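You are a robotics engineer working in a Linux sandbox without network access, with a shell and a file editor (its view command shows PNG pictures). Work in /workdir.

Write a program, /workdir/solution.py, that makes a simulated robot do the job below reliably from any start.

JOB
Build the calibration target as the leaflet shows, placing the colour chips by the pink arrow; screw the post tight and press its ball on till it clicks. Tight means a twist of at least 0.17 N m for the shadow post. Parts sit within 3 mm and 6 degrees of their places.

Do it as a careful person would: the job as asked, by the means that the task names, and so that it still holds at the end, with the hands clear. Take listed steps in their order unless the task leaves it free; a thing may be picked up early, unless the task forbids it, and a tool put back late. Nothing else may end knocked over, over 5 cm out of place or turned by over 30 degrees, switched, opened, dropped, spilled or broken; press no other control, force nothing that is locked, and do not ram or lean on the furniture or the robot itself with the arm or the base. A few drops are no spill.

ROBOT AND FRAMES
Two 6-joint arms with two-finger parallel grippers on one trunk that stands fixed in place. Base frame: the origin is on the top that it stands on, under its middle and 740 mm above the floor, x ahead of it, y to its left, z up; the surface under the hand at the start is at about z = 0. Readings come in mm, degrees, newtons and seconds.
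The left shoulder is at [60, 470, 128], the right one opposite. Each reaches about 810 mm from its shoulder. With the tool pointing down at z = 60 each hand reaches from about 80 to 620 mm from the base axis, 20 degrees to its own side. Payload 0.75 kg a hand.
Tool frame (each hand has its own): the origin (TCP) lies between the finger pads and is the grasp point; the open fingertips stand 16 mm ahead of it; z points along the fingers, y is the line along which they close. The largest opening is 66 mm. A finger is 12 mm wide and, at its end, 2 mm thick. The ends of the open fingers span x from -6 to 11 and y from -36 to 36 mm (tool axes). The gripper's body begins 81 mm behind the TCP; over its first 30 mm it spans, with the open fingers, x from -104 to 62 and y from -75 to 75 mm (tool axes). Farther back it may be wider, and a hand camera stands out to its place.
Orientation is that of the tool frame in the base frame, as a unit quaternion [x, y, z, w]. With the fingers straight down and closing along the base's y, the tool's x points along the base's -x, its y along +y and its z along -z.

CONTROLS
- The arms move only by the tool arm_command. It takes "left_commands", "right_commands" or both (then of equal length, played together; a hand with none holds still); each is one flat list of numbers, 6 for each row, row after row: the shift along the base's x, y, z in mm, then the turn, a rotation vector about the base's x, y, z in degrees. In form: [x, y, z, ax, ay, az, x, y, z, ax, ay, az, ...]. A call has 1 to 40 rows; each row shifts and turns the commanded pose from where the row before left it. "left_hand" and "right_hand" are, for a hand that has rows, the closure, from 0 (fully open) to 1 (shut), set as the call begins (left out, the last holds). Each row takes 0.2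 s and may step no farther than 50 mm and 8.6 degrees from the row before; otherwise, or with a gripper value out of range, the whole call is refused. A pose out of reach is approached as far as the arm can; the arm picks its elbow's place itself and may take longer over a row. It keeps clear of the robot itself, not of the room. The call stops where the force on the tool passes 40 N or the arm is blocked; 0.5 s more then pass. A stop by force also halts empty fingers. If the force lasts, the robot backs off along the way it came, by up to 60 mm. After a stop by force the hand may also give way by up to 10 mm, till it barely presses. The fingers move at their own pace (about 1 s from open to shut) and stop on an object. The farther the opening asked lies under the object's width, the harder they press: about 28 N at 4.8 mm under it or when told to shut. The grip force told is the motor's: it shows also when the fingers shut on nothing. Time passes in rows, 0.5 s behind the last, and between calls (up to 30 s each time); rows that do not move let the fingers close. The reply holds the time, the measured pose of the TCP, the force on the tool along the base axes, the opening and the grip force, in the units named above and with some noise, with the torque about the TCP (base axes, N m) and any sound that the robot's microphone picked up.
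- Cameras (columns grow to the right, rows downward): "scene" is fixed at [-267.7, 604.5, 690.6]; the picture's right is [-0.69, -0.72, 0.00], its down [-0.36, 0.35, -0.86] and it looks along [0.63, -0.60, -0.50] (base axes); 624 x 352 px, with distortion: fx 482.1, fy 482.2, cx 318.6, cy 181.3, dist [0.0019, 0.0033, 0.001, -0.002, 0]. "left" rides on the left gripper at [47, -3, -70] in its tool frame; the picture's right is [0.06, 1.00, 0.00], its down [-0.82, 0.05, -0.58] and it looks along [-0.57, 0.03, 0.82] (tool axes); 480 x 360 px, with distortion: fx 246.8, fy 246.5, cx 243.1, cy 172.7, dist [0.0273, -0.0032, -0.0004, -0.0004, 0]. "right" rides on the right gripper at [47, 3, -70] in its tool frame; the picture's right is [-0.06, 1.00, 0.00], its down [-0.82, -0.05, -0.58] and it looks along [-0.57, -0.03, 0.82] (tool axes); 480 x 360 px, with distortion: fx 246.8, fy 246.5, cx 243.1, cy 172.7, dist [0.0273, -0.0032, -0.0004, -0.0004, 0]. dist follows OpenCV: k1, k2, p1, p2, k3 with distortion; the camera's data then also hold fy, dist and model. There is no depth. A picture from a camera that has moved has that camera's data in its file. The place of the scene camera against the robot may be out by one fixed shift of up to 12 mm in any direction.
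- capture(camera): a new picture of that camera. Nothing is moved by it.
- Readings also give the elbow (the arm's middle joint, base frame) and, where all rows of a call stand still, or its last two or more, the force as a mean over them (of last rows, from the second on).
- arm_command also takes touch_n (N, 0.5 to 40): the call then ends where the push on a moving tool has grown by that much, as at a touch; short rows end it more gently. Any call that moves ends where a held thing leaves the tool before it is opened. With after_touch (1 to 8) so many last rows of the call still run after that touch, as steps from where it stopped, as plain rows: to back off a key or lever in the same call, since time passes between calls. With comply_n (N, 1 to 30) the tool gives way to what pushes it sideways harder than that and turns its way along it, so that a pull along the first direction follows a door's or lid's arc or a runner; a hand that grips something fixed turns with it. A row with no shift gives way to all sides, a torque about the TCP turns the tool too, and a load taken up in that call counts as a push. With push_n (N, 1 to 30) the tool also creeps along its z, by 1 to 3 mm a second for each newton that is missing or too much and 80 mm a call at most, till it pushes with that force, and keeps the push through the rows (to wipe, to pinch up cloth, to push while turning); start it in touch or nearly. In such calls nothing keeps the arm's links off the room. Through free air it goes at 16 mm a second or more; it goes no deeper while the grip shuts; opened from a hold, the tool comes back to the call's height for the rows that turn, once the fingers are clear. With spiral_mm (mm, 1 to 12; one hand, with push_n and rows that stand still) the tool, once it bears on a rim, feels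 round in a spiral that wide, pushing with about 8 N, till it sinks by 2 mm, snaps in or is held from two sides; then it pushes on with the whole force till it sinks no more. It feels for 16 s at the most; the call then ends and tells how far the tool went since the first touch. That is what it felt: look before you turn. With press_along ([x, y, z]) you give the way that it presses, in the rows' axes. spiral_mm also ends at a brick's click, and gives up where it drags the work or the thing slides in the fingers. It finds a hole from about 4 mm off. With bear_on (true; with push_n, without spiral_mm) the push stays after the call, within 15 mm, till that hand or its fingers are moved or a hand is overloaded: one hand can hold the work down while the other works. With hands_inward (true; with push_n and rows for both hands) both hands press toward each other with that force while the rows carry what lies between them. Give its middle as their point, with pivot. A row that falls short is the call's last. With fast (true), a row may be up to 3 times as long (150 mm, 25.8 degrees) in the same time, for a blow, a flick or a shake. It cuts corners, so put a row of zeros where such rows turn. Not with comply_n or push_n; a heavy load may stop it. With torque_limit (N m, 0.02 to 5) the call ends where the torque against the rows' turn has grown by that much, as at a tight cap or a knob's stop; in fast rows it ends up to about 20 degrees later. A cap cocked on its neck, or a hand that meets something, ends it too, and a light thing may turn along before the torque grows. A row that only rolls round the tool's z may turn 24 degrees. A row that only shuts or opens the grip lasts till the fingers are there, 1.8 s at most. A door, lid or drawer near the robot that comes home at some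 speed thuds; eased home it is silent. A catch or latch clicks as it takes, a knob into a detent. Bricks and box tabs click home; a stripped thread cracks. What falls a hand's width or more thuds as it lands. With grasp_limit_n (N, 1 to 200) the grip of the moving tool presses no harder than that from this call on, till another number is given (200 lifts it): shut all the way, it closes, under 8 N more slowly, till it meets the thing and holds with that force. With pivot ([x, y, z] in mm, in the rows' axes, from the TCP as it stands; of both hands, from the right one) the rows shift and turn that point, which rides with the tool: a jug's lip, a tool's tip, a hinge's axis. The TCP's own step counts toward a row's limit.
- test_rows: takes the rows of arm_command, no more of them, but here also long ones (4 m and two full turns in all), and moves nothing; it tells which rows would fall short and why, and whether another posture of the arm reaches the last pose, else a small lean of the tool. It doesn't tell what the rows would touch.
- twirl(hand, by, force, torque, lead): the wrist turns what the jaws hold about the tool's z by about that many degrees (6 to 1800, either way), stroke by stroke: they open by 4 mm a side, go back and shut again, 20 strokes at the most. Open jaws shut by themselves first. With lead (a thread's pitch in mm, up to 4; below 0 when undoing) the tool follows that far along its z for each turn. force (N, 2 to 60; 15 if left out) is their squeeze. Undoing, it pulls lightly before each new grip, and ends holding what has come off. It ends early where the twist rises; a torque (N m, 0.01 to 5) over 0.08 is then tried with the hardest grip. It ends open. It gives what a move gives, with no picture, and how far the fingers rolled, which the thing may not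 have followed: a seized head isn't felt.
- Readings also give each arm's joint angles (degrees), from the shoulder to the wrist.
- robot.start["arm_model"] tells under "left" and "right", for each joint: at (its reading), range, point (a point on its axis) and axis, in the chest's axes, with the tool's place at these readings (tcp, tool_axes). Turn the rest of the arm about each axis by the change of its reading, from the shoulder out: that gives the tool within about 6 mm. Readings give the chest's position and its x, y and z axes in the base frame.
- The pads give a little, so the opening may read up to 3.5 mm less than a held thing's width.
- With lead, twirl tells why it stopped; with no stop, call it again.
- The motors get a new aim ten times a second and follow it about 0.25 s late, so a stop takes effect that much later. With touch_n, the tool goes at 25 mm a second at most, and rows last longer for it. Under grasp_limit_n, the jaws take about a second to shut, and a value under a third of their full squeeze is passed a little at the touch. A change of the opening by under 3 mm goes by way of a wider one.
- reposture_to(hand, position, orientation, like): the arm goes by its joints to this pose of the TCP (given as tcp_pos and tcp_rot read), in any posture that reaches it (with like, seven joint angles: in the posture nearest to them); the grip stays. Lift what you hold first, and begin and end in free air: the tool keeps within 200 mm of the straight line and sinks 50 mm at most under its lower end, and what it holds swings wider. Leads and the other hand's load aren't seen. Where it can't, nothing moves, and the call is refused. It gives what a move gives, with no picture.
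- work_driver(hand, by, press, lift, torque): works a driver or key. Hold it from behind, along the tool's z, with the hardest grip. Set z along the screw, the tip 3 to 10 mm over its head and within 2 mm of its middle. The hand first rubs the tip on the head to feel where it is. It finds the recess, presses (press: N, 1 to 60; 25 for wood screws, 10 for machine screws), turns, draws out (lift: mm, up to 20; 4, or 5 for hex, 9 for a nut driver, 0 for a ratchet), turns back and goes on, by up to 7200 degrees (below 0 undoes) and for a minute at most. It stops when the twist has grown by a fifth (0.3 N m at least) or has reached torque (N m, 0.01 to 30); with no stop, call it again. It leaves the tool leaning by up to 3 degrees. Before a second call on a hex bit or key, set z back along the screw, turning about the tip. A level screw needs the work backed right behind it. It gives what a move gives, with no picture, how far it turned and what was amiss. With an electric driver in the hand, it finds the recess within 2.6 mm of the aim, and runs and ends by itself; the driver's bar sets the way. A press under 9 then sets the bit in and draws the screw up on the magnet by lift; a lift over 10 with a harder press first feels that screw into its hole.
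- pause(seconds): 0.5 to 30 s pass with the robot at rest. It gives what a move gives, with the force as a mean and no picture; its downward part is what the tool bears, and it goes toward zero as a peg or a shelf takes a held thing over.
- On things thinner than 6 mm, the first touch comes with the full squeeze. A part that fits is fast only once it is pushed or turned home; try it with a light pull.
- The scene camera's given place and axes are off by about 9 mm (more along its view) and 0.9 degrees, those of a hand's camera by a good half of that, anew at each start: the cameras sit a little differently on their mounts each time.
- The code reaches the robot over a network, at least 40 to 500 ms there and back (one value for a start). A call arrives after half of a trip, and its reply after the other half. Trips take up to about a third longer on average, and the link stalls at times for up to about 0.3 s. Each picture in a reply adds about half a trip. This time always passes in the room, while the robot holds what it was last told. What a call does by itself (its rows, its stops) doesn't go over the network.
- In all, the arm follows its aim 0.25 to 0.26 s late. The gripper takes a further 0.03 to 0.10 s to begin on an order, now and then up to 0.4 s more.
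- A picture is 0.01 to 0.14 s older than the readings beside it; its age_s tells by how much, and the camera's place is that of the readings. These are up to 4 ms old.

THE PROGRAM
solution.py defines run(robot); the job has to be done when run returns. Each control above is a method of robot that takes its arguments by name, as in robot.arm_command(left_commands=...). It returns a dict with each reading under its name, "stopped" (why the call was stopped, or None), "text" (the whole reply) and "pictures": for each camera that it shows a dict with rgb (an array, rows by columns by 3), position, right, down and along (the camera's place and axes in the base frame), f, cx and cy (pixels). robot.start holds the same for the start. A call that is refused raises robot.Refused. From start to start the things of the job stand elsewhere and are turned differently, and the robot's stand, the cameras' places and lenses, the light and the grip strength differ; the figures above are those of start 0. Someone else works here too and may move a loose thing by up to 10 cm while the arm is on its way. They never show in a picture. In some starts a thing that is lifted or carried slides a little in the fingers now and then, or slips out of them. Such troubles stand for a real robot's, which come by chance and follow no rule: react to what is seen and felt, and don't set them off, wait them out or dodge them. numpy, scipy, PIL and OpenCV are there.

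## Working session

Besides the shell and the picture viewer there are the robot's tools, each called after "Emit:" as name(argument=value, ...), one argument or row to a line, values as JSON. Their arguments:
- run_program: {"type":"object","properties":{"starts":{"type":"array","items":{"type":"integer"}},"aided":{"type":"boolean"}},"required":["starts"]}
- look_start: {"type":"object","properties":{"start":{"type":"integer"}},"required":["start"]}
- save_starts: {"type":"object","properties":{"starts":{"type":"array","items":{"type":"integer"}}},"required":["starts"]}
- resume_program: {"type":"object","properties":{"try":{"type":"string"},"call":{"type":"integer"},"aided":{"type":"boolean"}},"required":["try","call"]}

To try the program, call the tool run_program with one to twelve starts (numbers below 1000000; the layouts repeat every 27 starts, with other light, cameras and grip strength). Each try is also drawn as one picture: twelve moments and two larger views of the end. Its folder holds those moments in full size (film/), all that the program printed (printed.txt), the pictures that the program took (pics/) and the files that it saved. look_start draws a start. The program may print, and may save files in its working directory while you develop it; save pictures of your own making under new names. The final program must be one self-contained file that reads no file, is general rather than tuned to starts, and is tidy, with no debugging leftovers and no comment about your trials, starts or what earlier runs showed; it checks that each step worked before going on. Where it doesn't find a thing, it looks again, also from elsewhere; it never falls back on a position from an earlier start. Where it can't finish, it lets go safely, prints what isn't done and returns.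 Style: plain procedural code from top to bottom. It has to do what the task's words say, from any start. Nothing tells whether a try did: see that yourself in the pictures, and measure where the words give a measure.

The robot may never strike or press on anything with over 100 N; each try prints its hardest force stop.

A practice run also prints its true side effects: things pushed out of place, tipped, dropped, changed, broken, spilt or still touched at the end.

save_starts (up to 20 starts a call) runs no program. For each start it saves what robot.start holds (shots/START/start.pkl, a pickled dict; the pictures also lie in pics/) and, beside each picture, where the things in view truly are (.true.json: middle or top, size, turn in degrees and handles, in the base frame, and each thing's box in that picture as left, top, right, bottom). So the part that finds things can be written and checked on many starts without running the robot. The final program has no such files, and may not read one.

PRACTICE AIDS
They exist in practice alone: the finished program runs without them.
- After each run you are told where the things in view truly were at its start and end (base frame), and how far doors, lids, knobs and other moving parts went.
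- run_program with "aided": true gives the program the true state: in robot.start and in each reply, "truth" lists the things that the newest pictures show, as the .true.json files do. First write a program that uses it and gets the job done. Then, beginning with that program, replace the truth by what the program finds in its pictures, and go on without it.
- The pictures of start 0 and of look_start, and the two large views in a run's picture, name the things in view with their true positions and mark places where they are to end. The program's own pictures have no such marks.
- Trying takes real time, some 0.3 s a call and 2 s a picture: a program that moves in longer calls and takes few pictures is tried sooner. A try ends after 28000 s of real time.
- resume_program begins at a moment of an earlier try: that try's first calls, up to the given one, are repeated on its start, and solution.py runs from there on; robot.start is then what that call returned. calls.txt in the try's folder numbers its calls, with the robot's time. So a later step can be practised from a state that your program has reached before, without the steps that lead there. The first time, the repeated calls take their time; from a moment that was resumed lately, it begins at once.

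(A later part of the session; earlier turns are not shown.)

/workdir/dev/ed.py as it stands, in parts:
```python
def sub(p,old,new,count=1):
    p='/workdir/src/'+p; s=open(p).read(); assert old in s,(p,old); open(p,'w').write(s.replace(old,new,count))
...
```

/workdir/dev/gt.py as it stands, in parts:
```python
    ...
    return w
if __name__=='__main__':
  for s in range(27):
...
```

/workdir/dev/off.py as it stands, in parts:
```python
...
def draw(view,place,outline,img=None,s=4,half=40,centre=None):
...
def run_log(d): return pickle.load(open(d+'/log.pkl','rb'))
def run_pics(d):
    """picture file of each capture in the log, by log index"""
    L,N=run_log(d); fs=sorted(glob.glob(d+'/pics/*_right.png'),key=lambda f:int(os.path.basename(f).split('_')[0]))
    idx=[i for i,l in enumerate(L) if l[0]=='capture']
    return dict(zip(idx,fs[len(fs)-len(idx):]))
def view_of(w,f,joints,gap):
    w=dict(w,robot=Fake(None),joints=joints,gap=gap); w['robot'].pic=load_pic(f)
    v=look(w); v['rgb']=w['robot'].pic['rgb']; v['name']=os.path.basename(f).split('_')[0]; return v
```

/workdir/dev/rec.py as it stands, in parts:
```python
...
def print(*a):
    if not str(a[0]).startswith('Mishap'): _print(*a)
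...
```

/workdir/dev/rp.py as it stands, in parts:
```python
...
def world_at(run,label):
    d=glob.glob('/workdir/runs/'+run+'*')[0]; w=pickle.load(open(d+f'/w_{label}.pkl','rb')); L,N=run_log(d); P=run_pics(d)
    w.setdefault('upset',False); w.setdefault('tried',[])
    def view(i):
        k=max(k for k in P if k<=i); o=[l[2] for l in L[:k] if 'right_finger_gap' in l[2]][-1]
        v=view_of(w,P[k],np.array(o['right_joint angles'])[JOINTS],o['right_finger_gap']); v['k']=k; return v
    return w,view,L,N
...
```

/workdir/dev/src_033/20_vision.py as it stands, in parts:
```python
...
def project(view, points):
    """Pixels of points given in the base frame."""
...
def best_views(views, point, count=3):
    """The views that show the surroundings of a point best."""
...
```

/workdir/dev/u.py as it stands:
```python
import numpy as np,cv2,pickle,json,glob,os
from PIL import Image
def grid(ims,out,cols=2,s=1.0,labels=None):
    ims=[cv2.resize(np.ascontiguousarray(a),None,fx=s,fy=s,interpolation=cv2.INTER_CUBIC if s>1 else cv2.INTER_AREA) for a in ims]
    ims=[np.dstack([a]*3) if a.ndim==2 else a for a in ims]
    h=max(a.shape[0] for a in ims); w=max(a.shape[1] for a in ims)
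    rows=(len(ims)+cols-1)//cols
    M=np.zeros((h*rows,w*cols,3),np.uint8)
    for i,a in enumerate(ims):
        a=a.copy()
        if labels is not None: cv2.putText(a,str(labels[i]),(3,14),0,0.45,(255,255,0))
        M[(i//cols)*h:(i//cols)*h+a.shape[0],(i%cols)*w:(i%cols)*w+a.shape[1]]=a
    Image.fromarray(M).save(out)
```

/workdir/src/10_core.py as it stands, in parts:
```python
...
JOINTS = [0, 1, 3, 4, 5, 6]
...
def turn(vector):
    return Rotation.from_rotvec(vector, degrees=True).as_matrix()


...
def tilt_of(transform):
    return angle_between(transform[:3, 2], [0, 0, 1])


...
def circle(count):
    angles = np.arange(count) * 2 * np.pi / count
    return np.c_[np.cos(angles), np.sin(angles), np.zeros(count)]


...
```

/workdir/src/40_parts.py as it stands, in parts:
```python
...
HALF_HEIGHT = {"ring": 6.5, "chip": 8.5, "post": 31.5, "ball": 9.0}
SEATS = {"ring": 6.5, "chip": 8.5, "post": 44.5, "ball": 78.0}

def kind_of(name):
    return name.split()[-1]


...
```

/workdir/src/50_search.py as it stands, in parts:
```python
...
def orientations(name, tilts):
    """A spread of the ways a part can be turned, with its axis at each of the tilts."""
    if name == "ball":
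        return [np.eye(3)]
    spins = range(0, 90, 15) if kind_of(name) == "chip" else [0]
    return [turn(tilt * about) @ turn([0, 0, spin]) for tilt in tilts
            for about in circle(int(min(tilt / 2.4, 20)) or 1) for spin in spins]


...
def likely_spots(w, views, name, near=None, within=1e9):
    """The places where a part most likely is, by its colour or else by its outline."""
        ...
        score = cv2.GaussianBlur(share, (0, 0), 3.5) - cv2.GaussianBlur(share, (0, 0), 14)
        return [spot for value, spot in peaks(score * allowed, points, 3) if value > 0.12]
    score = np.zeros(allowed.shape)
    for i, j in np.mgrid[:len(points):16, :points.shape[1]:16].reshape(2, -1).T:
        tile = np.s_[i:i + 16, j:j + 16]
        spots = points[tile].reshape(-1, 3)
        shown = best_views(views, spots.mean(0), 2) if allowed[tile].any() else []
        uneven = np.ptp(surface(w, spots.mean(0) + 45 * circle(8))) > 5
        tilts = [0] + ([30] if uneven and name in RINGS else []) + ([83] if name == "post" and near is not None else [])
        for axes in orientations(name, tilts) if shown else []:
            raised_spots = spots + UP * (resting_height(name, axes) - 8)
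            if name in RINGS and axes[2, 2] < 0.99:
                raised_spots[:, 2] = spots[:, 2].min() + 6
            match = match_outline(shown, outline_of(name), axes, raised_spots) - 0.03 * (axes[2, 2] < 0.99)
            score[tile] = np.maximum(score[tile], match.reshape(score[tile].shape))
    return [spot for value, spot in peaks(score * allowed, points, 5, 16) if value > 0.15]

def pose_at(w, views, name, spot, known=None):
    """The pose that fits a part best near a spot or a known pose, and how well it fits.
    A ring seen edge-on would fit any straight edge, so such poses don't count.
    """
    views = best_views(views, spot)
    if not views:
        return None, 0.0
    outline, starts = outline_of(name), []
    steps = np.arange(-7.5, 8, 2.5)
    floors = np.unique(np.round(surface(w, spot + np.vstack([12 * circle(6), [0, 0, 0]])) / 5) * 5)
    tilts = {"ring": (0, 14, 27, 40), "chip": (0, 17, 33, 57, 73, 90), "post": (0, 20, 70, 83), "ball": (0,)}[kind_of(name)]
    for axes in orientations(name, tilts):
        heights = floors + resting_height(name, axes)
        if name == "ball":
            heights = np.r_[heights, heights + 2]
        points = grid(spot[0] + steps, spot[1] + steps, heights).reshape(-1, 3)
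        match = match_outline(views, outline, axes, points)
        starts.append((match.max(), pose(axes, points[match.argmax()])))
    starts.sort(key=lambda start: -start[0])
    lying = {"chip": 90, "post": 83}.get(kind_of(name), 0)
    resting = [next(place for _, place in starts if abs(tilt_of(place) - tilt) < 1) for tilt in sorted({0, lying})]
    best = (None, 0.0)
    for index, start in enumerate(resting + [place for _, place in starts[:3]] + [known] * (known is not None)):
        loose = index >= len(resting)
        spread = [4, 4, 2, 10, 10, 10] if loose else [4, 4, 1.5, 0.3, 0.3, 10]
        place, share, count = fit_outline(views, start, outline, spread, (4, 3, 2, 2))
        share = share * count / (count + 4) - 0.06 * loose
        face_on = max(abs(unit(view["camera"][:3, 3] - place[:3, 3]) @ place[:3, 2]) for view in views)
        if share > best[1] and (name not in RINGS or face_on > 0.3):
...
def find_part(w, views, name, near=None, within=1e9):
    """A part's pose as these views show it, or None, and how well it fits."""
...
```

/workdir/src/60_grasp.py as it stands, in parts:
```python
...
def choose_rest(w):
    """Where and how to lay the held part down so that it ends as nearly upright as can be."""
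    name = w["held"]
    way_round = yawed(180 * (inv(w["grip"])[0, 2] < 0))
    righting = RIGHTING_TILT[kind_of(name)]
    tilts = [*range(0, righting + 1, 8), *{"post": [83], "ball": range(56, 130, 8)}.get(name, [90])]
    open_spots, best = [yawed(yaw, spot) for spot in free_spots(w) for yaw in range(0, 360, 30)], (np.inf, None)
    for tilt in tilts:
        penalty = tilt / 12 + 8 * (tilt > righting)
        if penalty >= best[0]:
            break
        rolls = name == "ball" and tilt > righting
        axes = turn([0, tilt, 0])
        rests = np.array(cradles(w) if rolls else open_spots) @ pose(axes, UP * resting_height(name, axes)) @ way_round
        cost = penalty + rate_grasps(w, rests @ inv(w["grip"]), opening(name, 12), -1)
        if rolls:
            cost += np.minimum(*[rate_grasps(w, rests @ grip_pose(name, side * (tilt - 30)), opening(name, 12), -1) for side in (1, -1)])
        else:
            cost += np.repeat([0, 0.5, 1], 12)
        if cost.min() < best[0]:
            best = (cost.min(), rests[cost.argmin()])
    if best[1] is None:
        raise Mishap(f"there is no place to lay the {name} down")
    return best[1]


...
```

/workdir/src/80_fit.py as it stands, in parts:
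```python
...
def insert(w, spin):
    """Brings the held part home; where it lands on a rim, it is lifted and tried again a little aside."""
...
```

```bash
cd /workdir; cat src/80_fit.py; cat dev/rp.py; cat dev/exp22.py; cat dev/common.py; cat dev/rec.py
```

```text
# ---------------------------------------------------------------- fitting the parts
#
# Heights are those of a part above its place.

RIMS = {"black ring": (STUD_HEIGHT, 13.0), "grey ring": (13.0,), "white ring": (13.0,), "post": (11.0,), "ball": (7.0,),
        **{name: (FRAME_HEIGHT,) for name in CHIP_POCKETS}}
ASIDES = np.vstack([np.zeros((2, 2)), 0.8 * circle(5)[[0, 2, 4, 1, 3], :2], 1.5 * circle(5)[[0, 2, 4, 1, 3], 1::-1]])
THREAD_START = 6.0
WRIST_SWING = 150.0


def target_of(w, name):
    """Where a part belongs."""
    base = w["plate"] @ pocket(CHIP_POCKETS[name]) if name in CHIP_POCKETS else w["plate"]
    return base @ shift(0, 0, SEATS[kind_of(name)])


def set_plate(w, plate):
    w["plate"] = plate
    w["parts"].update({name: target_of(w, name) for name in w["placed"]})


def past_parts(w, view):
    """The view without what the fitted parts and the held one hide."""
    bodies = [apply(w["parts"][name], hull_of(name)) for name in w["placed"]]
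    return without(view, bodies + ([apply(view["tool"] @ w["grip"], hull_of(w["held"]))] if w["held"] else []))


def follow_plate(w, view):
    """Brings the plate's pose up to date from a view; says whether it is still about there."""
    views = [past_parts(w, view)]
    plate, share, count = fit_outline(views, w["plate"], plate_outline, [2, 2, 1, 0.3, 0.3, 1], (5, 3, 2, 2))
    if share < 0.65:
        plate, share, count = fit_outline(views, w["plate"], plate_outline, [8, 8, 1, 0.3, 0.3, 6], (14, 10, 7, 5, 3, 2, 2))
    note("plate", before=w["plate"], plate=plate, share=share, count=count)
    if share < 0.55 or count < 15:
        return False
    set_plate(w, plate)
    return True


def seek_plate(w):
    """Finds the plate again from farther off."""
    before = w["plate"]
    views = look_around(w, before[:3, 3], 290, 3)
    for place in [before] + [place for view in views for place in plate_candidates(view)]:
        place = turn_to_arrow(views, fit_outline(views, place, plate_outline, [8, 8, 8, 4, 4, 5], (6, 4, 3, 2))[0])
        if place is not None:
            set_plate(w, place)
            if sum(follow_plate(w, view) for view in views) >= 2:
                return
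    set_plate(w, before)


def measure_plate(w, view):
    if not follow_plate(w, view):
        back_away(w)
        seek_plate(w)
        raise Mishap("the plate was not where it had been")


def choose_spin(w):
    """The best way round to bring the held part to its place, or None if its grip won't do."""
    name = w["held"]
    tools = np.array([target_of(w, name) @ spin @ inv(w["grip"]) for spin in spins_of(name)])
    wrist = reach(w, tools)[0][:, 5]
    cost = rate_grasps(w, shift(0, 0, 1.2) @ tools, opening(name, 8), -1.5)
    cost += np.abs(wrist + WRIST_SWING) / 30 if name == "post" else np.abs(wrist - w["joints"][5]) / 400
    upright = angle_between(w["grip"][:3, 2], -UP) < FITTING_PITCH[kind_of(name)] + 5
    return spins_of(name)[cost.argmin()] if upright and np.isfinite(cost.min()) else None


def tool_over(w, spin, height, aside=(0, 0)):
    """The tool pose that holds the part that high over its place."""
    return target_of(w, w["held"]) @ shift(*aside, height) @ spin @ inv(w["grip"])


def held_height(w):
    return (inv(target_of(w, w["held"])) @ true_tool(w) @ w["grip"])[2, 3]


def sink_to(w, height, step=1.5):
    """Moves the held part along the plate's axis; the soft arm presses it by what it is held back."""
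    glide(w, shift(*(w["plate"][:3, 2] * (height - held_height(w)))) @ true_tool(w), step, trust=0)
    note("sunk", name=w["held"], to=height, at=apply(inv(target_of(w, w["held"])) @ true_tool(w) @ w["grip"], -UP * HALF_HEIGHT[kind_of(w["held"])]) + UP * HALF_HEIGHT[kind_of(w["held"])], force=w["reply"]["right_force"])


def take_aim(w):
    """Measures the held part and the plate in one picture."""
    view = look(w)
    if not measure_grip(w, view):
        back_away(w)
        lay_down(w)
        raise Mishap("the held part did not show clearly between the fingers")
    measure_plate(w, view)


def line_up(w, spin, height, aside):
    """Brings the foot of the held part over the middle of its place."""
    foot = -UP * HALF_HEIGHT[kind_of(w["held"])]
    for _ in range(3):
        arrive(w, tool_over(w, spin, height, aside), -w["plate"][:3, 2], apply(w["grip"], foot), 0.55)
        take_aim(w)
        miss = apply(inv(target_of(w, w["held"])) @ true_tool(w) @ w["grip"], foot)[:2] - aside
        note("line_up", name=w["held"], miss=miss, height=held_height(w))
        if norm(miss) < 0.8:
            break


def slide_home(w):
    """Lowers a ring or a chip past each rim on its way; says whether it got to the bottom."""
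    for rim in RIMS[w["held"]]:
        sink_to(w, rim - 3.3, 2)
        if held_height(w) > rim - 1.7:
            return False
    sink_to(w, -1.3, 2)
    return held_height(w) < 3


def start_thread(w):
    """Sets the post on the stud and gives it its first turn; says whether it went on."""
    wrist = w["joints"][5]
    sink_to(w, 8)
    sink_to(w, 4)
    roll_to(w, WRIST_SWING, torque_limit=0.15)
    note("thread", height=held_height(w))
    if held_height(w) < THREAD_START:
        return True
    sink_to(w, 18, 4)
    roll_to(w, wrist)
    return False


def has_clicked(w):
    return "snap" in w["heard"] or "click" in w["heard"]


def press_on(w):
    """Presses the ball down the peg, harder and harder; says whether it snapped on."""
    sink_to(w, 3.7, 1)
    if held_height(w) > 5.3:
        return False
    for depth in (3, 4, 6, 8, 10):
        sink_to(w, held_height(w) - depth, 1)
        if has_clicked(w):
            sink_to(w, held_height(w) - 2, 1)
            return True
    return False


def insert(w, spin):
    """Brings the held part home; where it lands on a rim, it is lifted and tried again a little aside."""
    name = w["held"]
    seat = {"post": start_thread, "ball": press_on}.get(name, slide_home)
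    for aside in ASIDES:
        line_up(w, spin, RIMS[name][0] + 2, aside)
        if seat(w):
            return True
        sink_to(w, RIMS[name][0] + 4, 4)
    return False


def is_at_place(w, name, place, highest):
    """Whether a pose of a part is that of its place, or no higher over it than given."""
    target = target_of(w, name)
    error = to_six(inv(target) @ turned_like(name, place, target))
    return norm(error[:2]) < 2.5 and -2.5 < error[2] < highest and norm(error[3:]) < 5


def shows_in_place(w, name, view, highest=2.5):
    """Whether the view shows a part at its place, by its outline and, if it has one, its colour."""
    target = target_of(w, name)
    fits = [fit_outline([view], target @ shift(0, 0, height), outline_of(name), [1, 1, 1, 2, 2, 2], (4, 3, 2, 2))
            for height in np.arange(0, highest, 2.5)]
    place, share, _ = max(fits, key=lambda fit: fit[1])
    note("verify", name=name, share=share, error=to_six(inv(target) @ turned_like(name, place, target)))
    if name in HUES:
        top = project(view, apply(target, 5 * circle(8) + UP * HALF_HEIGHT[kind_of(name)] * (name != "ball")))
        if (sample(np.float32(colour_mask(w, view, name)), top) * is_free(view["free"], top)).sum() < 3:
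            return False
    return share > SEEN and is_at_place(w, name, place, highest)


def confirm(w, name, highest=2.5):
    """Checks a part that was let go at its place, if need be from other sides as well."""
    for index in range(3):
        view = look_at(w, target_of(w, name)[:3, 3], 175, [view["line"]] if index > 1 else None) if index else look(w)
        measure_plate(w, view)
        if shows_in_place(w, name, view, highest):
            return
    w["placed"].remove(name)
    raise Mishap(f"the {name} does not sit right")


def bring(w, name):
    """One attempt at bringing a part to its place; it may only lay it down for a better grip."""
    if w["held"] is None:
        views = locate(w, name)
        there = is_at_place(w, name, w["parts"][name], THREAD_START if name == "post" else 2.5)
        if there and (name != "ball" or has_clicked(w)):
            w["placed"].append(name)
            return
        pick_up(w, name, views)
    spin = choose_spin(w)
    if spin is not None:
        travel(w, tool_over(w, spin, RIMS[name][0] + 15 if name in ("post", "ball") else 38))
        take_aim(w)
        spin = choose_spin(w)
    if spin is None or not insert(w, spin):
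        lay_down(w)
        return
    w["placed"].append(name)
    w["parts"][name] = target_of(w, name)
    let_go(w, opening(name, 8))


# ---------------------------------------------------------------- screwing the post tight

TIGHT = 0.17
KNOB_GAP = 40.0


def round_knob(w, wrist, above=0.0):
    """Joint angles with the fingers beside the fitted post's knob, just clear of the rings."""
    tool = w["plate"] @ pose(hand_down(0), UP * (2 * HALF_HEIGHT["ring"] + 4.5 + FINGERTIP + above))
    return np.r_[reach(w, tool[None])[0][0, :5], wrist]


def off_knob(w):
    return (inv(true_tool(w, round_knob(w, w["joints"][5]))) @ true_tool(w))[:3, 3]


def grip_knob(w, wrist):
    """Lets go of the knob, turns the wrist to an angle and grips the knob again, well centred."""
    set_gap(w, KNOB_GAP)
    roll_to(w, wrist)
    measure_plate(w, look(w))
    for _ in range(6):
        if norm(off_knob(w)) < 1.3:
            break
        follow(w, [round_knob(w, wrist)], trust=0.5)
    note("knob", off=off_knob(w))
    if norm(off_knob(w)) > 3:
        raise Mishap("the fingers did not get round the post's knob")
    set_gap(w, 0)
    if abs(w["gap"] - width_of("post")) > 3.5:
        raise Mishap("the fingers did not close on the post's knob")


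def twist_of(w):
    """The twist against screwing in, the wrist's own friction included."""
    return -true_tool(w)[:3, 2] @ w["reply"]["right_ft_torque"]


def screw_stroke(w):
    """Turns the post on by a swing of the wrist; says whether it has come to its seat."""
    grip_knob(w, -WRIST_SWING)
    for angle in np.linspace(6 - WRIST_SWING, WRIST_SWING, 7):
        stopped = roll_to(w, angle, torque_limit=0.12)["stopped"]
        note("stroke", angle=angle, twist=twist_of(w), off=off_knob(w), stopped=stopped)
        if w["gap"] < width_of("post") - 4 or norm(off_knob(w)[:2]) > 7:
            raise Mishap("the fingers slipped off the post's knob")
        if stopped or twist_of(w) > 0.2:
            return True
    return False


def creep(w):
    """Turns the wrist on by one degree and reads the twist."""
    aims = np.array([w["aim"], w["aim"] + np.eye(6)[5]])
    w["aim"] = aims[1]
    send(w, rows_between(forward(w["arm"], aims)))
    return twist_of(w)


def wring(w):
    """Turns the post on slowly until it is well tight or the fingers slip; gives the twist reached."""
    set_gap(w, KNOB_GAP)
    roll_to(w, -30)
    roll_to(w, -20)
    friction = np.mean([creep(w) for _ in range(10)])
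    grip_knob(w, 0)
    twists, reached = [], 0.0
    while len(twists) < 45 and reached < 1.55 * TIGHT and norm(off_knob(w)[:2]) < 3:
        twists.append(creep(w) - friction)
        reached = max(reached, sum(twists[-4:]) / 4)
    note("wring", friction=friction, twists=np.array(twists), reached=reached, off=off_knob(w))
    return reached


def tighten_post(w):
    """Screws the post down stroke by stroke, then twists it tight."""
    travel(w, true_tool(w, round_knob(w, np.clip(w["joints"][5], -WRIST_SWING, WRIST_SWING), 60)), KNOB_GAP)
    glide(w, true_tool(w, round_knob(w, w["joints"][5], 8)))
    twists = []
    for _ in range(12):
        if screw_stroke(w):
            twists.append(wring(w))
            if max(twists) > TIGHT * (1.25 if len(twists) < 3 else 1.05):
                break
    else:
        raise Mishap("the post does not get tight")
    let_go(w, KNOB_GAP)
    w["tight"] = True
"""replay helpers"""
from off import *
def world_at(run,label):
    d=glob.glob('/workdir/runs/'+run+'*')[0]; w=pickle.load(open(d+f'/w_{label}.pkl','rb')); L,N=run_log(d); P=run_pics(d)
    w.setdefault('upset',False); w.setdefault('tried',[])
    def view(i):
        k=max(k for k in P if k<=i); o=[l[2] for l in L[:k] if 'right_finger_gap' in l[2]][-1]
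        v=view_of(w,P[k],np.array(o['right_joint angles'])[JOINTS],o['right_finger_gap']); v['k']=k; return v
    return w,view,L,N
def overlay(v,place,name):
    im=v['rgb'].copy(); rows=outline_of(name)(apply(inv(place),v['camera'][:3,3])); px=project(v,apply(place,rows[:,:3]))
    for p,ok in zip(px,is_free(v['free'],px)): cv2.circle(im,tuple(np.round(p).astype(int).tolist()),1,(255,0,0) if ok else (0,0,255),-1)
    return im


# ---- resumed experiments
import glob as _g
def _match(robot):
    q=np.array(robot.start['right_joint angles']); t=robot.start['t']
    for run_,(call,label,fn) in CASES.items():
        L,N=_pk.load(open('/workdir/runs/'+run_+'/log.pkl','rb'))
        o=[l[2] for l in L[:call+1] if 'right_joint angles' in l[2]][-1]
        if np.abs(np.array(o['right_joint angles'])-q).max()<0.6 and abs(o['t']-t)<20: return run_,call,label,fn,N
def new_world(robot):
    run_,call,label,fn,N=_match(robot); print('case',run_,call)
    w=load_world(robot,f'{run_}/w_{label}.pkl'); w['_fn']=fn
    if call!=w['call']:
        for i,k,n in N:
            if w['call']<i<=call and k=='locate' and n['share']>SEEN: w['parts'][n['name']]=n['place']
            if w['call']<i<=call and k=='plate' and n['share']>0.6: w['plate']=n['plate']
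    w['aim']=w['joints']; w['sag']=np.zeros(6); set_aim(w)
    return w
def prepare(w):
    fn=w.pop('_fn',None)
    if fn: fn(w)
    return True
_fit=fit_part; _STOP=[]
def only(*names):
    def f(w): ORDER[:]=w['placed']+list(names)
    return f
def inspect(w): return True
def topple(w):
    ORDER[:]=w['placed']+['post']
    pick_up(w,'post',locate(w,'post'))
    spot=free_spots(w)[0]; yaw=np.degrees(np.arctan2(-true_tool(w)[0,1],true_tool(w)[1,1]))
    travel(w,pose(hand_down(yaw,-40),spot+[0,0,50])); set_gap(w,w['gap']+10); set_gap(w,0)
    try: check_hold(w)
    except Mishap: back_away(w)
def move_plate(w):
    ORDER[:]=w['placed']+['red chip']; set_plate(w,shift(55,-60,0)@w['plate']@yawed(35))
CASES={'034_start88':(115,'white',only('yellow chip')),'034_start99':(271,'purple',only('blue chip')),'034_start85':(485,'post',only('ball'))}
for _r,_l,_f in (('033_start57','green',topple),('033_start64','green',topple),('033_start77','orange',move_plate)):
    CASES[_r]=(_pk.load(open(f'/workdir/runs/{_r}/w_{_l}.pkl','rb'))['call'],_l,_f)
import pickle as _pk

def save_world(w,label,quiet=False,**extra):
    d={k:v for k,v in w.items() if k not in('robot','reply')}; d.update(extra); d['call']=len(_LOG)-1
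    _pk.dump(d,open(f'w_{label}.pkl','wb'))
    if not quiet: print('saved',label,'call',d['call'])
def load_world(robot,path):
    w=_pk.load(open('/workdir/runs/'+path,'rb')); w['robot']=robot
    for k,v in (('false_spots',[]),('heard',''),('tried',[]),('tight',False),('upset',False)): w.setdefault(k,v)
    take_reading(w,robot.start)
    if 'sag' not in w: w['aim']=w['joints']; w['sag']=np.zeros(6); set_aim(w)
    return w


# ---- development recorder
import pickle as _pk, time as _tm, traceback as _tb
np.set_printoptions(precision=2,suppress=True,linewidth=200,legacy='1.25')
def _slim(out):
    out=dict(out)
    if out.get('pictures'): out['pictures']={c:{k:v for k,v in p.items() if k!='rgb'} for c,p in out['pictures'].items()}
    return out
import builtins as _b; _print=_b.print
def print(*a):
    if not str(a[0]).startswith('Mishap'): _print(*a)
_LOG=[]; _NOTES=[]
def note(kind,**kw):
    if kind=='checkpoint': return save_world(kw['w'],kw['name'].split()[0],quiet=True)
    if kind=='stock': save_world(_W[0],'ready',quiet=True)
    if kind=='mishap': _print(len(_LOG)-1,kw['text'])
    if kind=='rest': _print(len(_LOG)-1,'laid down',kw['name'])
    if kind=='wring': _print('wring',round(kw['reached'],2))
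    _NOTES.append((len(_LOG)-1,kind,_pk.loads(_pk.dumps(kw))))
_W=[None]; _new_world=new_world
def new_world(robot):
    _W[0]=_new_world(robot); return _W[0]
class _Rec:
    def __init__(s,r):
        s._r=r; s.start=r.start; s.Refused=r.Refused; s.log=_LOG; _LOG.append(('start',{},_slim(r.start)))
    def __getattr__(s,n):
        f=getattr(s._r,n)
        def g(**kw):
            out=f(**kw); s.log.append((n,kw,_slim(out)))
            if out.get('stopped') and 'torque grew' not in out['stopped']: print('[stop]',len(s.log)-1,out['stopped'][:90])
            for line in out.get('text','').split('\n'):
                if 'sound' in line or 'heard' in line or 'out of reach' in line: print('[text]',len(s.log)-1,line[:100])
            return out
        return g
_run=run
def run(robot):
    r=_Rec(robot); t=_tm.process_time()
    try: _run(r)
    except Exception: print(_tb.format_exc()[-1500:])
    finally:
        _pk.dump((_LOG,_NOTES),open('log.pkl','wb'))
        print('cpu',round(_tm.process_time()-t,1),'calls',len(r.log)-1)
```

```bash
cd /workdir; cat dev/off.py; ls runs | tail -12; ls runs/038_start57* runs/039*; cat runs/038_start57*/printed.txt; python3 dev/show.py 038_start57 2>&1 | cut -c1-220 | head -50
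```

```text
import sys,glob,json,pickle,os,re
sys.path.insert(0,'/workdir/dev')
from u import grid as montage
from PIL import Image
for _f in sorted(glob.glob('/workdir/src/[0-8]*.py')): exec(compile(open(_f).read(),_f,'exec'))
np.set_printoptions(precision=2,suppress=True,linewidth=200,legacy='1.25')
def note(*a,**k): pass
def load_pic(f):
    p=json.load(open(f[:-4]+'.json')); p['rgb']=np.array(Image.open(f).convert('RGB')); return p
class Fake:
    def __init__(s,start): s.start=start; s.pic=None
    def capture(s,camera): return {'pictures':{'right':s.pic}}
def truth_of(s):
    T={}
    for f in glob.glob(f'/workdir/shots/{s%27}/pics/*.true.json'):
        for t in json.load(open(f))['things']: T[t['name']]=t
    return T
def world006(d):
    s=int(d.split('start')[-1]); start=pickle.load(open(f'/workdir/shots/{s}/start.pkl','rb'))
    r=Fake(start); w=new_world(r); views=[]
    for f in sorted(glob.glob(d+'/pics/*_right.png'))[1:]:
        r.pic=load_pic(f)
        tool=reported_camera(r.pic)@inv(w['nominal_mount']); w['joints']=reach(dict(w,offsets=np.zeros(6),level=np.eye(4)),tool[None])[0][0]
        v=look(w); v['rgb']=r.pic['rgb']; v['name']=os.path.basename(f)[:3]; views.append(v)
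    w['finger_mount']=w['mount']=mount_from_fingers(w,views[:6])
    find_plate(w,[locate_view(w,v) for v in views[:6]])
    S=[]
    for v in views[6:14]:
        place,_=plate_in_view(locate_view(w,v),w['plate'])
        if place is not None:
            S.append((v['joints'],inv(v['camera'])@nearest_sixth(place,w['plate']))); solve_calibration(w,S)
    views=[locate_view(w,v) for v in views]
    w['plate']=turn_to_arrow(views[6:14],w['plate'])
    px=[project(v,apply(w['plate'],32*circle(12))) for v in views[6:14]]
    w['white']=np.median(np.vstack([sample(v['colour'],a[is_free(v['free'],a)]) for v,a in zip(views[6:14],px)]),axis=0)
    T=truth_of(s); c=np.array(T['target plate']['centre'],float)
    return w,views,T
def draw(view,place,outline,img=None,s=4,half=40,centre=None):
    rows=outline(apply(inv(place),view['camera'][:3,3])); px=project(view,apply(place,rows[:,:3]))
    c=np.round(project(view,place[:3,3] if centre is None else centre)).astype(int)
    im=np.pad(view['rgb'] if img is None else img,((200,200),(200,200),(0,0)))
    c=np.clip(c,-100,[560,440])
    crop=cv2.resize(im[c[1]-half+200:c[1]+half+200,c[0]-half+200:c[0]+half+200],None,fx=s,fy=s,interpolation=cv2.INTER_CUBIC)
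    for p,ok in zip(px,is_free(view['free'],px)):
        q=((p-c+half+0.5)*s-0.5); cv2.circle(crop,(int(round(q[0])),int(round(q[1]))),1,(255,0,0) if ok else (0,0,255),-1)
    return crop

TN={'black ring':'black target ring','grey ring':'grey target ring','white ring':'white target ring','post':'shadow post','ball':'post ball',**{n:n.replace(' chip',' colour chip') for n in CHIP_POCKETS}}

def run_log(d): return pickle.load(open(d+'/log.pkl','rb'))
def run_pics(d):
    """picture file of each capture in the log, by log index"""
    L,N=run_log(d); fs=sorted(glob.glob(d+'/pics/*_right.png'),key=lambda f:int(os.path.basename(f).split('_')[0]))
    idx=[i for i,l in enumerate(L) if l[0]=='capture']
    return dict(zip(idx,fs[len(fs)-len(idx):]))
def view_of(w,f,joints,gap):
    w=dict(w,robot=Fake(None),joints=joints,gap=gap); w['robot'].pic=load_pic(f)
    v=look(w); v['rgb']=w['robot'].pic['rgb']; v['name']=os.path.basename(f).split('_')[0]; return v
034_start83
034_start85
034_start87
034_start88
034_start89
034_start98
034_start99
035_start88
036_start99
037_start85
038_start57
039_start77
runs/038_start57:
calls.txt
film
film.png
log.pkl
pics
printed.txt
solution.py
w_post.pkl

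runs/039_start77:
calls.txt
film
film.png
log.pkl
pics
printed.txt
solution.py
w_red.pkl
case 033_start57 284
120 the post was not found
218 the post was not found
324 the post was not found
431 the post was not found
538 the post was not found
[text] 636 right hand out of reach, approached as far as the arm can: row 23 (row 23: the arm would meet the ro
654 the post was not found
752 the post was not found
850 the post was not found
956 the post was not found
1054 the post was not found
[text] 1128 right hand out of reach, approached as far as the arm can: row 23 (row 23: the arm would meet the ro
1162 the post was not found
1260 the post was not found
Not done: the post is not fitted, the post is not tight
cpu 193.0 calls 1264
5 locate post 0.75 (array([ 429.9, -420.2,   42.3]), 0, array([0.2, 0.2, 0.9]))
7 pregrasp post 0.68 0.66 (array([-0.1, -0.3, -0.3]), 0) pitch 0.0 gap 40.0
8 arrive  {'attempt': 0, 'miss': array([-0.01,  0.86,  0.21]), 'along': -0.21}
9 descended post {'miss': array([-1.81,  0.56, -0.6 ])}
10 closed post {'gap': 23.3}
20 locate post 0.21 (array([ 444.8, -417.2,   42.3]), 0, array([5.8, 0.1, 0.8]))
24 look_for post 0.31 (array([ 367.8, -281.3,   24.9]), 83, array([-71.3, 136. , -16.6]))
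44 locate post 0.15 (array([  70.7, -587.9,   15.6]), 83, array([ 0.9,  1. , -0.2]))
48 look_for post 0.14 (array([ 154.7, -511.8,   15.9]), 83, array([84.9, 77.2,  0.2]))
84 locate post 0.15 (array([  71.8, -588.4,   16.4]), 83, array([-0.3,  0.4,  0.5]))
88 look_for post 0.14 (array([ 140.7, -590.3,   16.1]), 86, array([68.7, -1.6,  0.2]))
120 mishap  {'text': 'the post was not found'}
218 mishap  {'text': 'the post was not found'}
304 locate post 0.16 (array([  84.3, -573.4,   15.9]), 82, array([14.7, 15.6,  0.6]))
308 look_for post 0.18 (array([  86.9, -571.4,   15.3]), 83, array([17.3, 17.6, -0.1]))
324 mishap  {'text': 'the post was not found'}
426 locate post 0.24 (array([  71.6, -598.7,   15.2]), 83, array([-4.8, -9.9, -0.3]))
431 look_for post 0.29 (array([ 178.2, -589.4,   13.2]), 88, array([101.8,  -0.6,  -2.4]))
431 mishap  {'text': 'the post was not found'}
518 locate post 0.17 (array([  57. , -592.8,   31.7]), 0, array([-7.4, -4.4, 15.9]))
522 look_for post 0.16 (array([ 181.7, -495.8,   19.3]), 81, array([117.3,  92.5,   3.4]))
538 mishap  {'text': 'the post was not found'}
592 locate post 0.16 (array([  71.5, -588.9,   16.3]), 83, array([0.1, 0. , 0.6]))
596 look_for post 0.11 (array([ 182.9, -491.6,   16.3]), 83, array([111.4,  97.3,   0.6]))
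632 locate post 0.26 (array([  68.5, -598.7,   15.1]), 83, array([-5.7, -9.8, -0.6]))
637 look_for post 0.23 (array([ 160.6, -566.5,   16.1]), 83, array([86.3, 22.4,  0.5]))
654 mishap  {'text': 'the post was not found'}
752 mishap  {'text': 'the post was not found'}
850 mishap  {'text': 'the post was not found'}
920 locate post 0.15 (array([  76.3, -588.3,   16.5]), 83, array([7.3, 0.4, 0.9]))
924 look_for post 0.19 (array([ 139.2, -565.8,   33. ]), 0, array([70.2, 22.9, 17.4]))
956 mishap  {'text': 'the post was not found'}
1054 mishap  {'text': 'the post was not found'}
1124 locate post 0.26 (array([  65.9, -597.8,   15.4]), 83, array([-7.7, -8.9, -0.4]))
1129 look_for post 0.28 (array([ 179.8, -486.1,   23.1]), 67, array([106.2, 102.8,   7.4]))
1162 mishap  {'text': 'the post was not found'}
1260 mishap  {'text': 'the post was not found'}
```

```bash
cd /workdir; cat > dev/t_lying.py <<'E'
from rp import *
w,_,_,_=world_at('033_start57','green')
d='/workdir/runs/038_start57'; L,N=run_log(d); P=run_pics(d)
def view(i):
    k=max(k for k in P if k<=i); o=[l[2] for l in L[:k] if 'right_finger_gap' in l[2]][-1]
    v=view_of(w,P[k],np.array(o['right_joint angles'])[JOINTS],o['right_finger_gap']); v['k']=k; return v
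if __name__=='__main__':
    print(list(P)[:20])
    vs=[view(i) for i in list(P) if 15<i<45]
    ims=[]
    for v in vs[:12]:
        im=v['rgb'].copy(); p=project(v,np.array([470,-411,20.])); cv2.circle(im,tuple(np.round(p).astype(int).tolist()),30,(255,0,0),1); cv2.putText(im,str(v['k']),(5,20),0,0.7,(255,255,0),2); ims.append(im)
    while len(ims)%4: ims.append(ims[0]*0)
    Image.fromarray(np.vstack([np.hstack(ims[i:i+4]) for i in range(0,len(ims),4)])).save('/tmp/a.png')
E
cd dev; python3 t_lying.py
```

```text
[3, 5, 7, 18, 20, 22, 24, 26, 28, 30, 32, 34, 36, 38, 40, 42, 44, 46, 48, 50]
```

View /tmp/a.png

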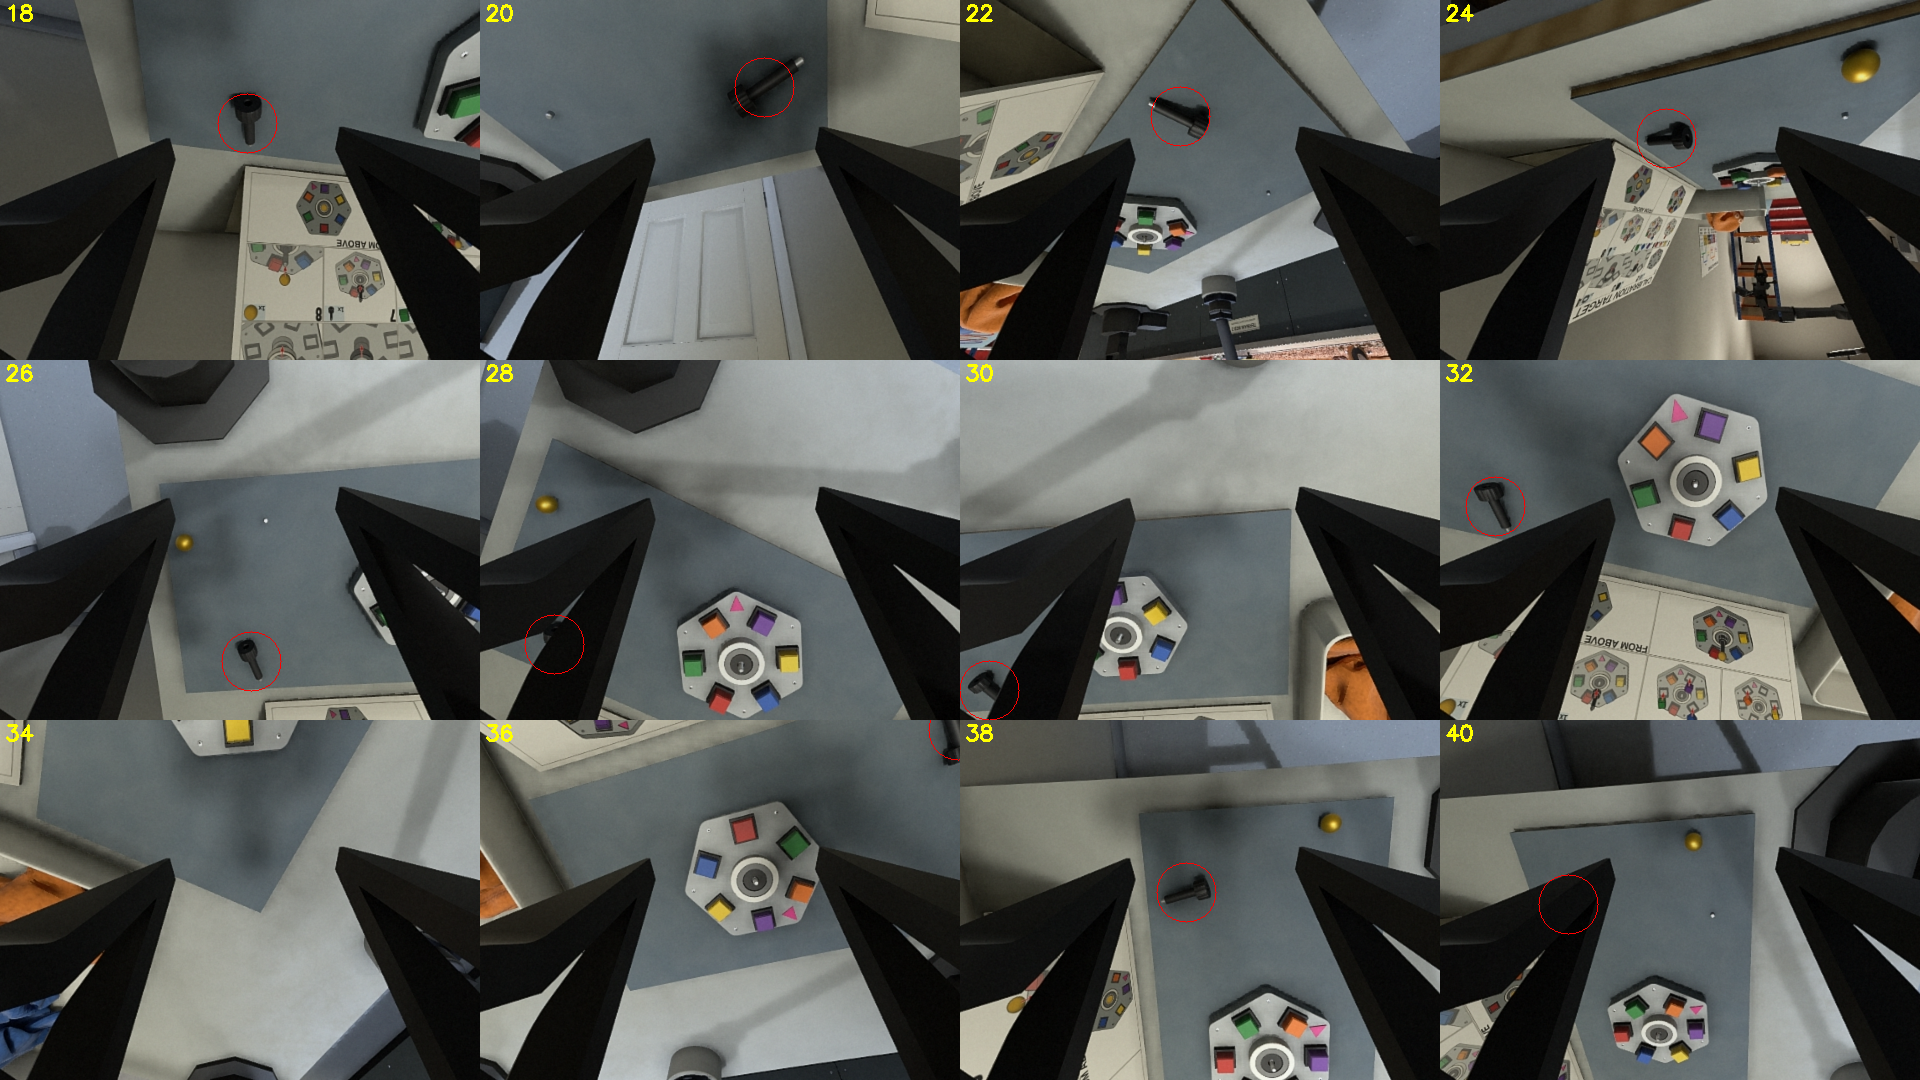

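```bash
cd /workdir/dev; cat > t2.py <<'E'
from t_lying import *
import time
vs=[view(i) for i in (18,20,22,24)]
w['parts'].pop('post',None)
for spot in ([470,-411,18],[465,-411,18],[460,-415,18],[475,-408,18]):
    p,s=pose_at(w,vs,'post',np.array(spot,float)); print(spot,s,p[:3,3],tilt_of(p),p[:3,2])
print([v['k'] for v in best_views(vs,np.array([470,-411,18.]),2)])
t=time.time(); print(likely_spots(w,vs,'post',np.array([440,-417,42.]),150),time.time()-t)
p,s=pose_at(w,vs,'post',np.array([470,-411,18.]))
Image.fromarray(np.hstack([draw(v,p,post_outline,half=50) for v in vs])).save('/tmp/a.png')
E
python3 t2.py
```

```text
[470, -411, 18] 0.28492675053722644 [ 474.02 -408.2    23.71] 88.89940119207441 [0.96 0.27 0.02]
[465, -411, 18] 0.29779684217325436 [ 474.23 -408.41   23.5 ] 83.00120306597675 [0.96 0.24 0.12]
[460, -415, 18] 0.264276610425203 [ 462.39 -412.47   25.16] 83.0341738791653 [0.94 0.32 0.12]
[475, -408, 18] 0.2938078598289372 [ 473.99 -408.22   23.56] 89.75091545017479 [0.97 0.26 0.  ]
[20, 18]
[array([ 511., -305.,   18.]), array([ 373., -284.,   18.]), array([ 523., -296.,    8.]), array([ 490., -413.,   18.]), array([ 445., -416.,   18.])] 3.270343065261841
```

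View /tmp/a.png

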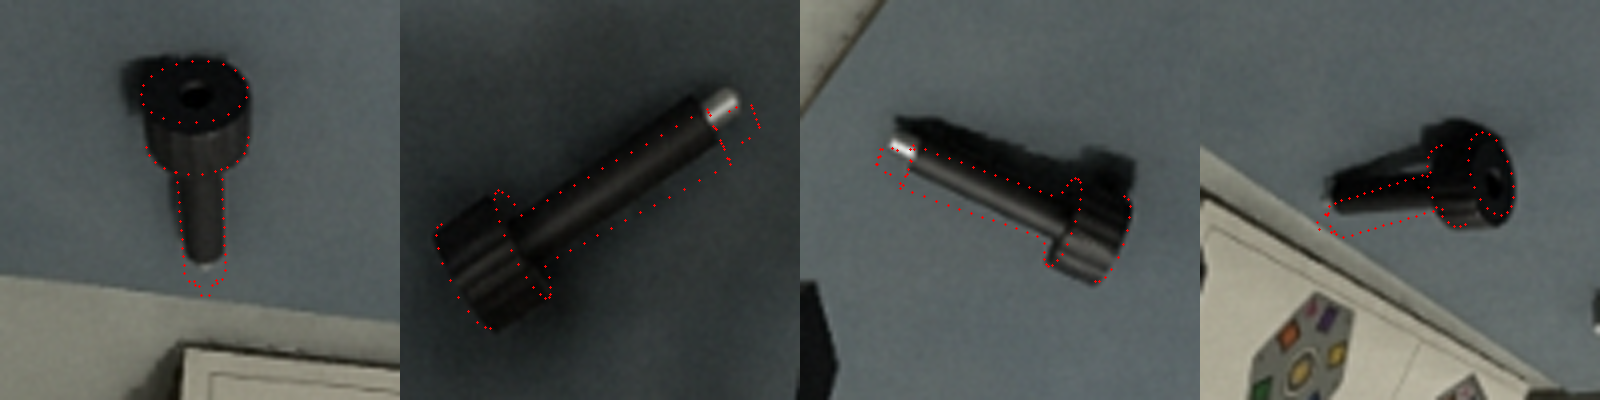

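```bash
cd /workdir; grep -n "83" src/*.py; cat dev/ed.py; python3 - <<'E'
import sys; sys.path.insert(0,'dev')
from ed import *
sub('src/40_parts.py','SEATS = {','LYING_TILT = {"ring": 0, "chip": 90, "post": 99, "ball": 0}\nSEATS = {')
sub('src/50_search.py','([83] if name == "post" and near is not None else [])','([LYING_TILT[name]] if name == "post" and w["placed"] else [])')
sub('src/50_search.py','"post": (0, 20, 70, 83)','"post": (0, 20, 75, 87, 99, 111)')
sub('src/50_search.py','''    lying = {"chip": 90, "post": 83}.get(kind_of(name), 0)
    resting = [next(place for _, place in starts if abs(tilt_of(place) - tilt) < 1) for tilt in sorted({0, lying})]''','''    resting = [next(place for _, place in starts if abs(tilt_of(place) - tilt) < 1) for tilt in sorted({0, LYING_TILT[kind_of(name)]})]''')
sub('src/60_grasp.py','{"post": [83], "ball"','{"post": [LYING_TILT["post"]], "ball"')
sub('src/50_search.py','''    spins = range(0, 90, 15) if kind_of(name) == "chip" else [0]
    return [turn(tilt * about) @ turn([0, 0, spin]) for tilt in tilts
            for about in circle(int(min(tilt / 2.4, 20)) or 1) for spin in spins]''','''    spins = range(0, 90, 15) if kind_of(name) == "chip" else [0]
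    return [turn(tilt * about) @ turn([0, 0, spin]) for tilt in tilts
            for about in circle(int(min(tilt / 2.4, 40 if name == "post" else 20)) or 1) for spin in spins]''')
E
cd dev; cat > t2.py <<'E'
from t_lying import *
import time
vs=[view(i) for i in (18,20,22,24)]
w['parts'].pop('post',None)
for spot in ([470,-411,18],[465,-411,18],[460,-415,18],[475,-408,18]):
    p,s=pose_at(w,vs,'post',np.array(spot,float)); print(spot,s,p[:3,3],tilt_of(p),p[:3,2])
t=time.time(); print(likely_spots(w,vs,'post',np.array([440,-417,42.]),150),time.time()-t)
p,s=find_part(w,vs,'post',np.array([440,-417,42.]),150); print(p[:3,3],s)
Image.fromarray(np.hstack([draw(v,p,post_outline,half=50) for v in vs])).save('/tmp/a.png')
vs=[view(i) for i in range(26,41,2)]
t=time.time(); print(likely_spots(w,vs,'post'),time.time()-t)
p,s=find_part(w,vs,'post'); print(p[:3,3],s)
E
python3 t2.py
```

```text
src/50_search.py:143:        tilts = [0] + ([30] if uneven and name in RINGS else []) + ([83] if name == "post" and near is not None else [])
src/50_search.py:164:    tilts = {"ring": (0, 14, 27, 40), "chip": (0, 17, 33, 57, 73, 90), "post": (0, 20, 70, 83), "ball": (0,)}[kind_of(name)]
src/50_search.py:173:    lying = {"chip": 90, "post": 83}.get(kind_of(name), 0)
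src/60_grasp.py:142:    tilts = [*range(0, righting + 1, 8), *{"post": [83], "ball": range(56, 130, 8)}.get(name, [90])]
def sub(p,old,new,count=1):
    p='/workdir/src/'+p; s=open(p).read(); assert old in s,(p,old); open(p,'w').write(s.replace(old,new,count))
def between(p,a,b,new):
    p='/workdir/src/'+p; s=open(p).read(); i=s.index(a); j=s.index(b,i) if b else len(s); open(p,'w').write(s[:i]+new+s[j:])
[470, -411, 18] 0.28492675053722644 [ 474.02 -408.2    23.71] 88.89940119207441 [0.96 0.27 0.02]
[465, -411, 18] 0.29779684217325436 [ 474.23 -408.41   23.5 ] 83.00120306597675 [0.96 0.24 0.12]
[460, -415, 18] 0.264276610425203 [ 462.39 -412.47   25.16] 83.0341738791653 [0.94 0.32 0.12]
[475, -408, 18] 0.2938078598289372 [ 473.99 -408.22   23.56] 89.75091545017479 [0.97 0.26 0.  ]
[array([ 511., -305.,   18.]), array([ 373., -284.,   18.]), array([ 523., -296.,    8.]), array([ 490., -413.,   18.]), array([ 445., -416.,   18.])] 4.016206979751587
[ 367.76 -281.31   24.9 ] 0.3067345933439474
[array([ 448., -416.,   18.]), array([ 112., -557.,    8.]), array([ 127., -545.,    8.]), array([  70., -584.,    8.]), array([ 187., -476.,    8.])] 1.1265063285827637
[  69.83 -588.95   15.73] 0.4644684152561443Traceback (most recent call last):
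  File "<stdin>", line 3, in <module>
  File "/workdir/dev/ed.py", line 2, in sub
    p='/workdir/src/'+p; s=open(p).read(); assert old in s,(p,old); open(p,'w').write(s.replace(old,new,count))
                           ~~~~^^^
FileNotFoundError: [Errno 2] No such file or directory: '/workdir/src/src/40_parts.py'
```

View /tmp/a.png

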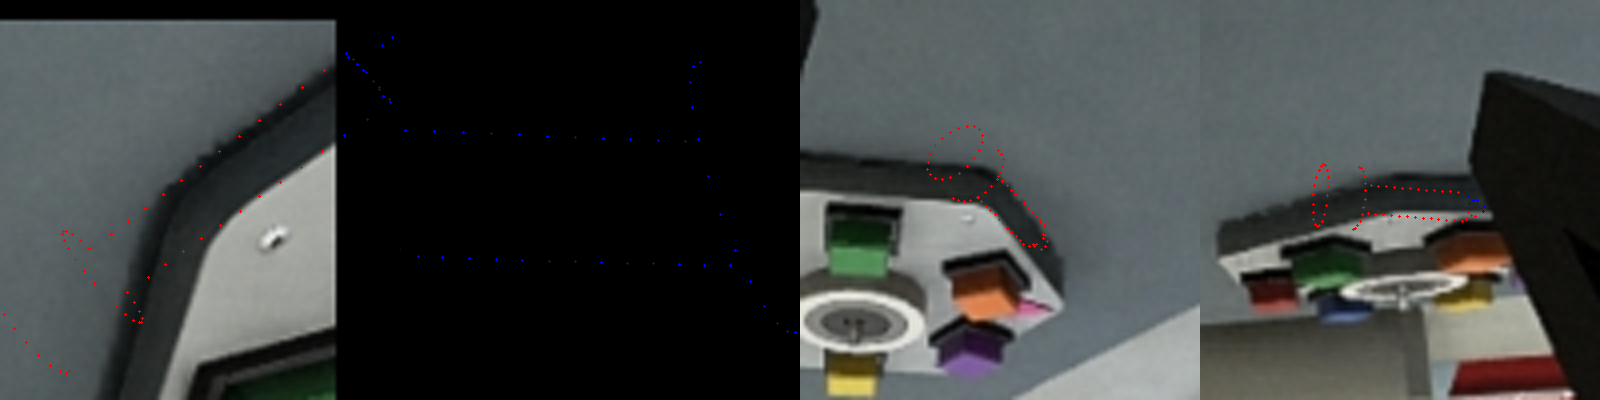

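```bash
cd /workdir; python3 - <<'E'
import sys; sys.path.insert(0,'dev')
from ed import *
sub('40_parts.py','SEATS = {','LYING_TILT = {"ring": 0, "chip": 90, "post": 99, "ball": 0}\nSEATS = {')
sub('50_search.py','([83] if name == "post" and near is not None else [])','([LYING_TILT[name]] if name == "post" and w["placed"] else [])')
sub('50_search.py','"post": (0, 20, 70, 83)','"post": (0, 20, 75, 87, 99, 111)')
sub('50_search.py','''    lying = {"chip": 90, "post": 83}.get(kind_of(name), 0)
    resting = [next(place for _, place in starts if abs(tilt_of(place) - tilt) < 1) for tilt in sorted({0, lying})]''','''    resting = [next(place for _, place in starts if abs(tilt_of(place) - tilt) < 1) for tilt in sorted({0, LYING_TILT[kind_of(name)]})]''')
sub('60_grasp.py','{"post": [83], "ball"','{"post": [LYING_TILT["post"]], "ball"')
sub('50_search.py','''for about in circle(int(min(tilt / 2.4, 20)) or 1)''','''for about in circle(int(min(tilt / 2.4, 40 if name == "post" else 20)) or 1)''')
E
cd dev; python3 t2.py
```

```text
[470, -411, 18] 0.6780904940415606 [ 472.88 -408.33   20.2 ] 99.09012218307194 [ 0.95  0.26 -0.16]
[465, -411, 18] 0.6780904940415606 [ 472.88 -408.33   20.2 ] 99.09012218307194 [ 0.95  0.26 -0.16]
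[460, -415, 18] 0.2955450115281761 [ 459.13 -411.72   23.74] 106.29925628591211 [ 0.94  0.21 -0.28]
[475, -408, 18] 0.6777293500162375 [ 472.88 -408.33   20.2 ] 99.09153617761045 [ 0.95  0.26 -0.16]
[array([ 472., -407.,   18.]), array([ 490., -410.,   18.]), array([ 520., -302.,   18.]), array([ 301., -461.,   18.]), array([ 529., -485.,    8.])] 6.819337368011475
[ 472.88 -408.33   20.2 ] 0.6777026265449991
[array([ 472., -407.,   18.]), array([424.,  67.,   8.]), array([349., 100.,   8.]), array([  82., -566.,    8.]), array([ 415.  , -227.  ,   34.48])] 30.636597633361816
[ 473.38 -408.17   19.3 ] 0.7028737945094029
```

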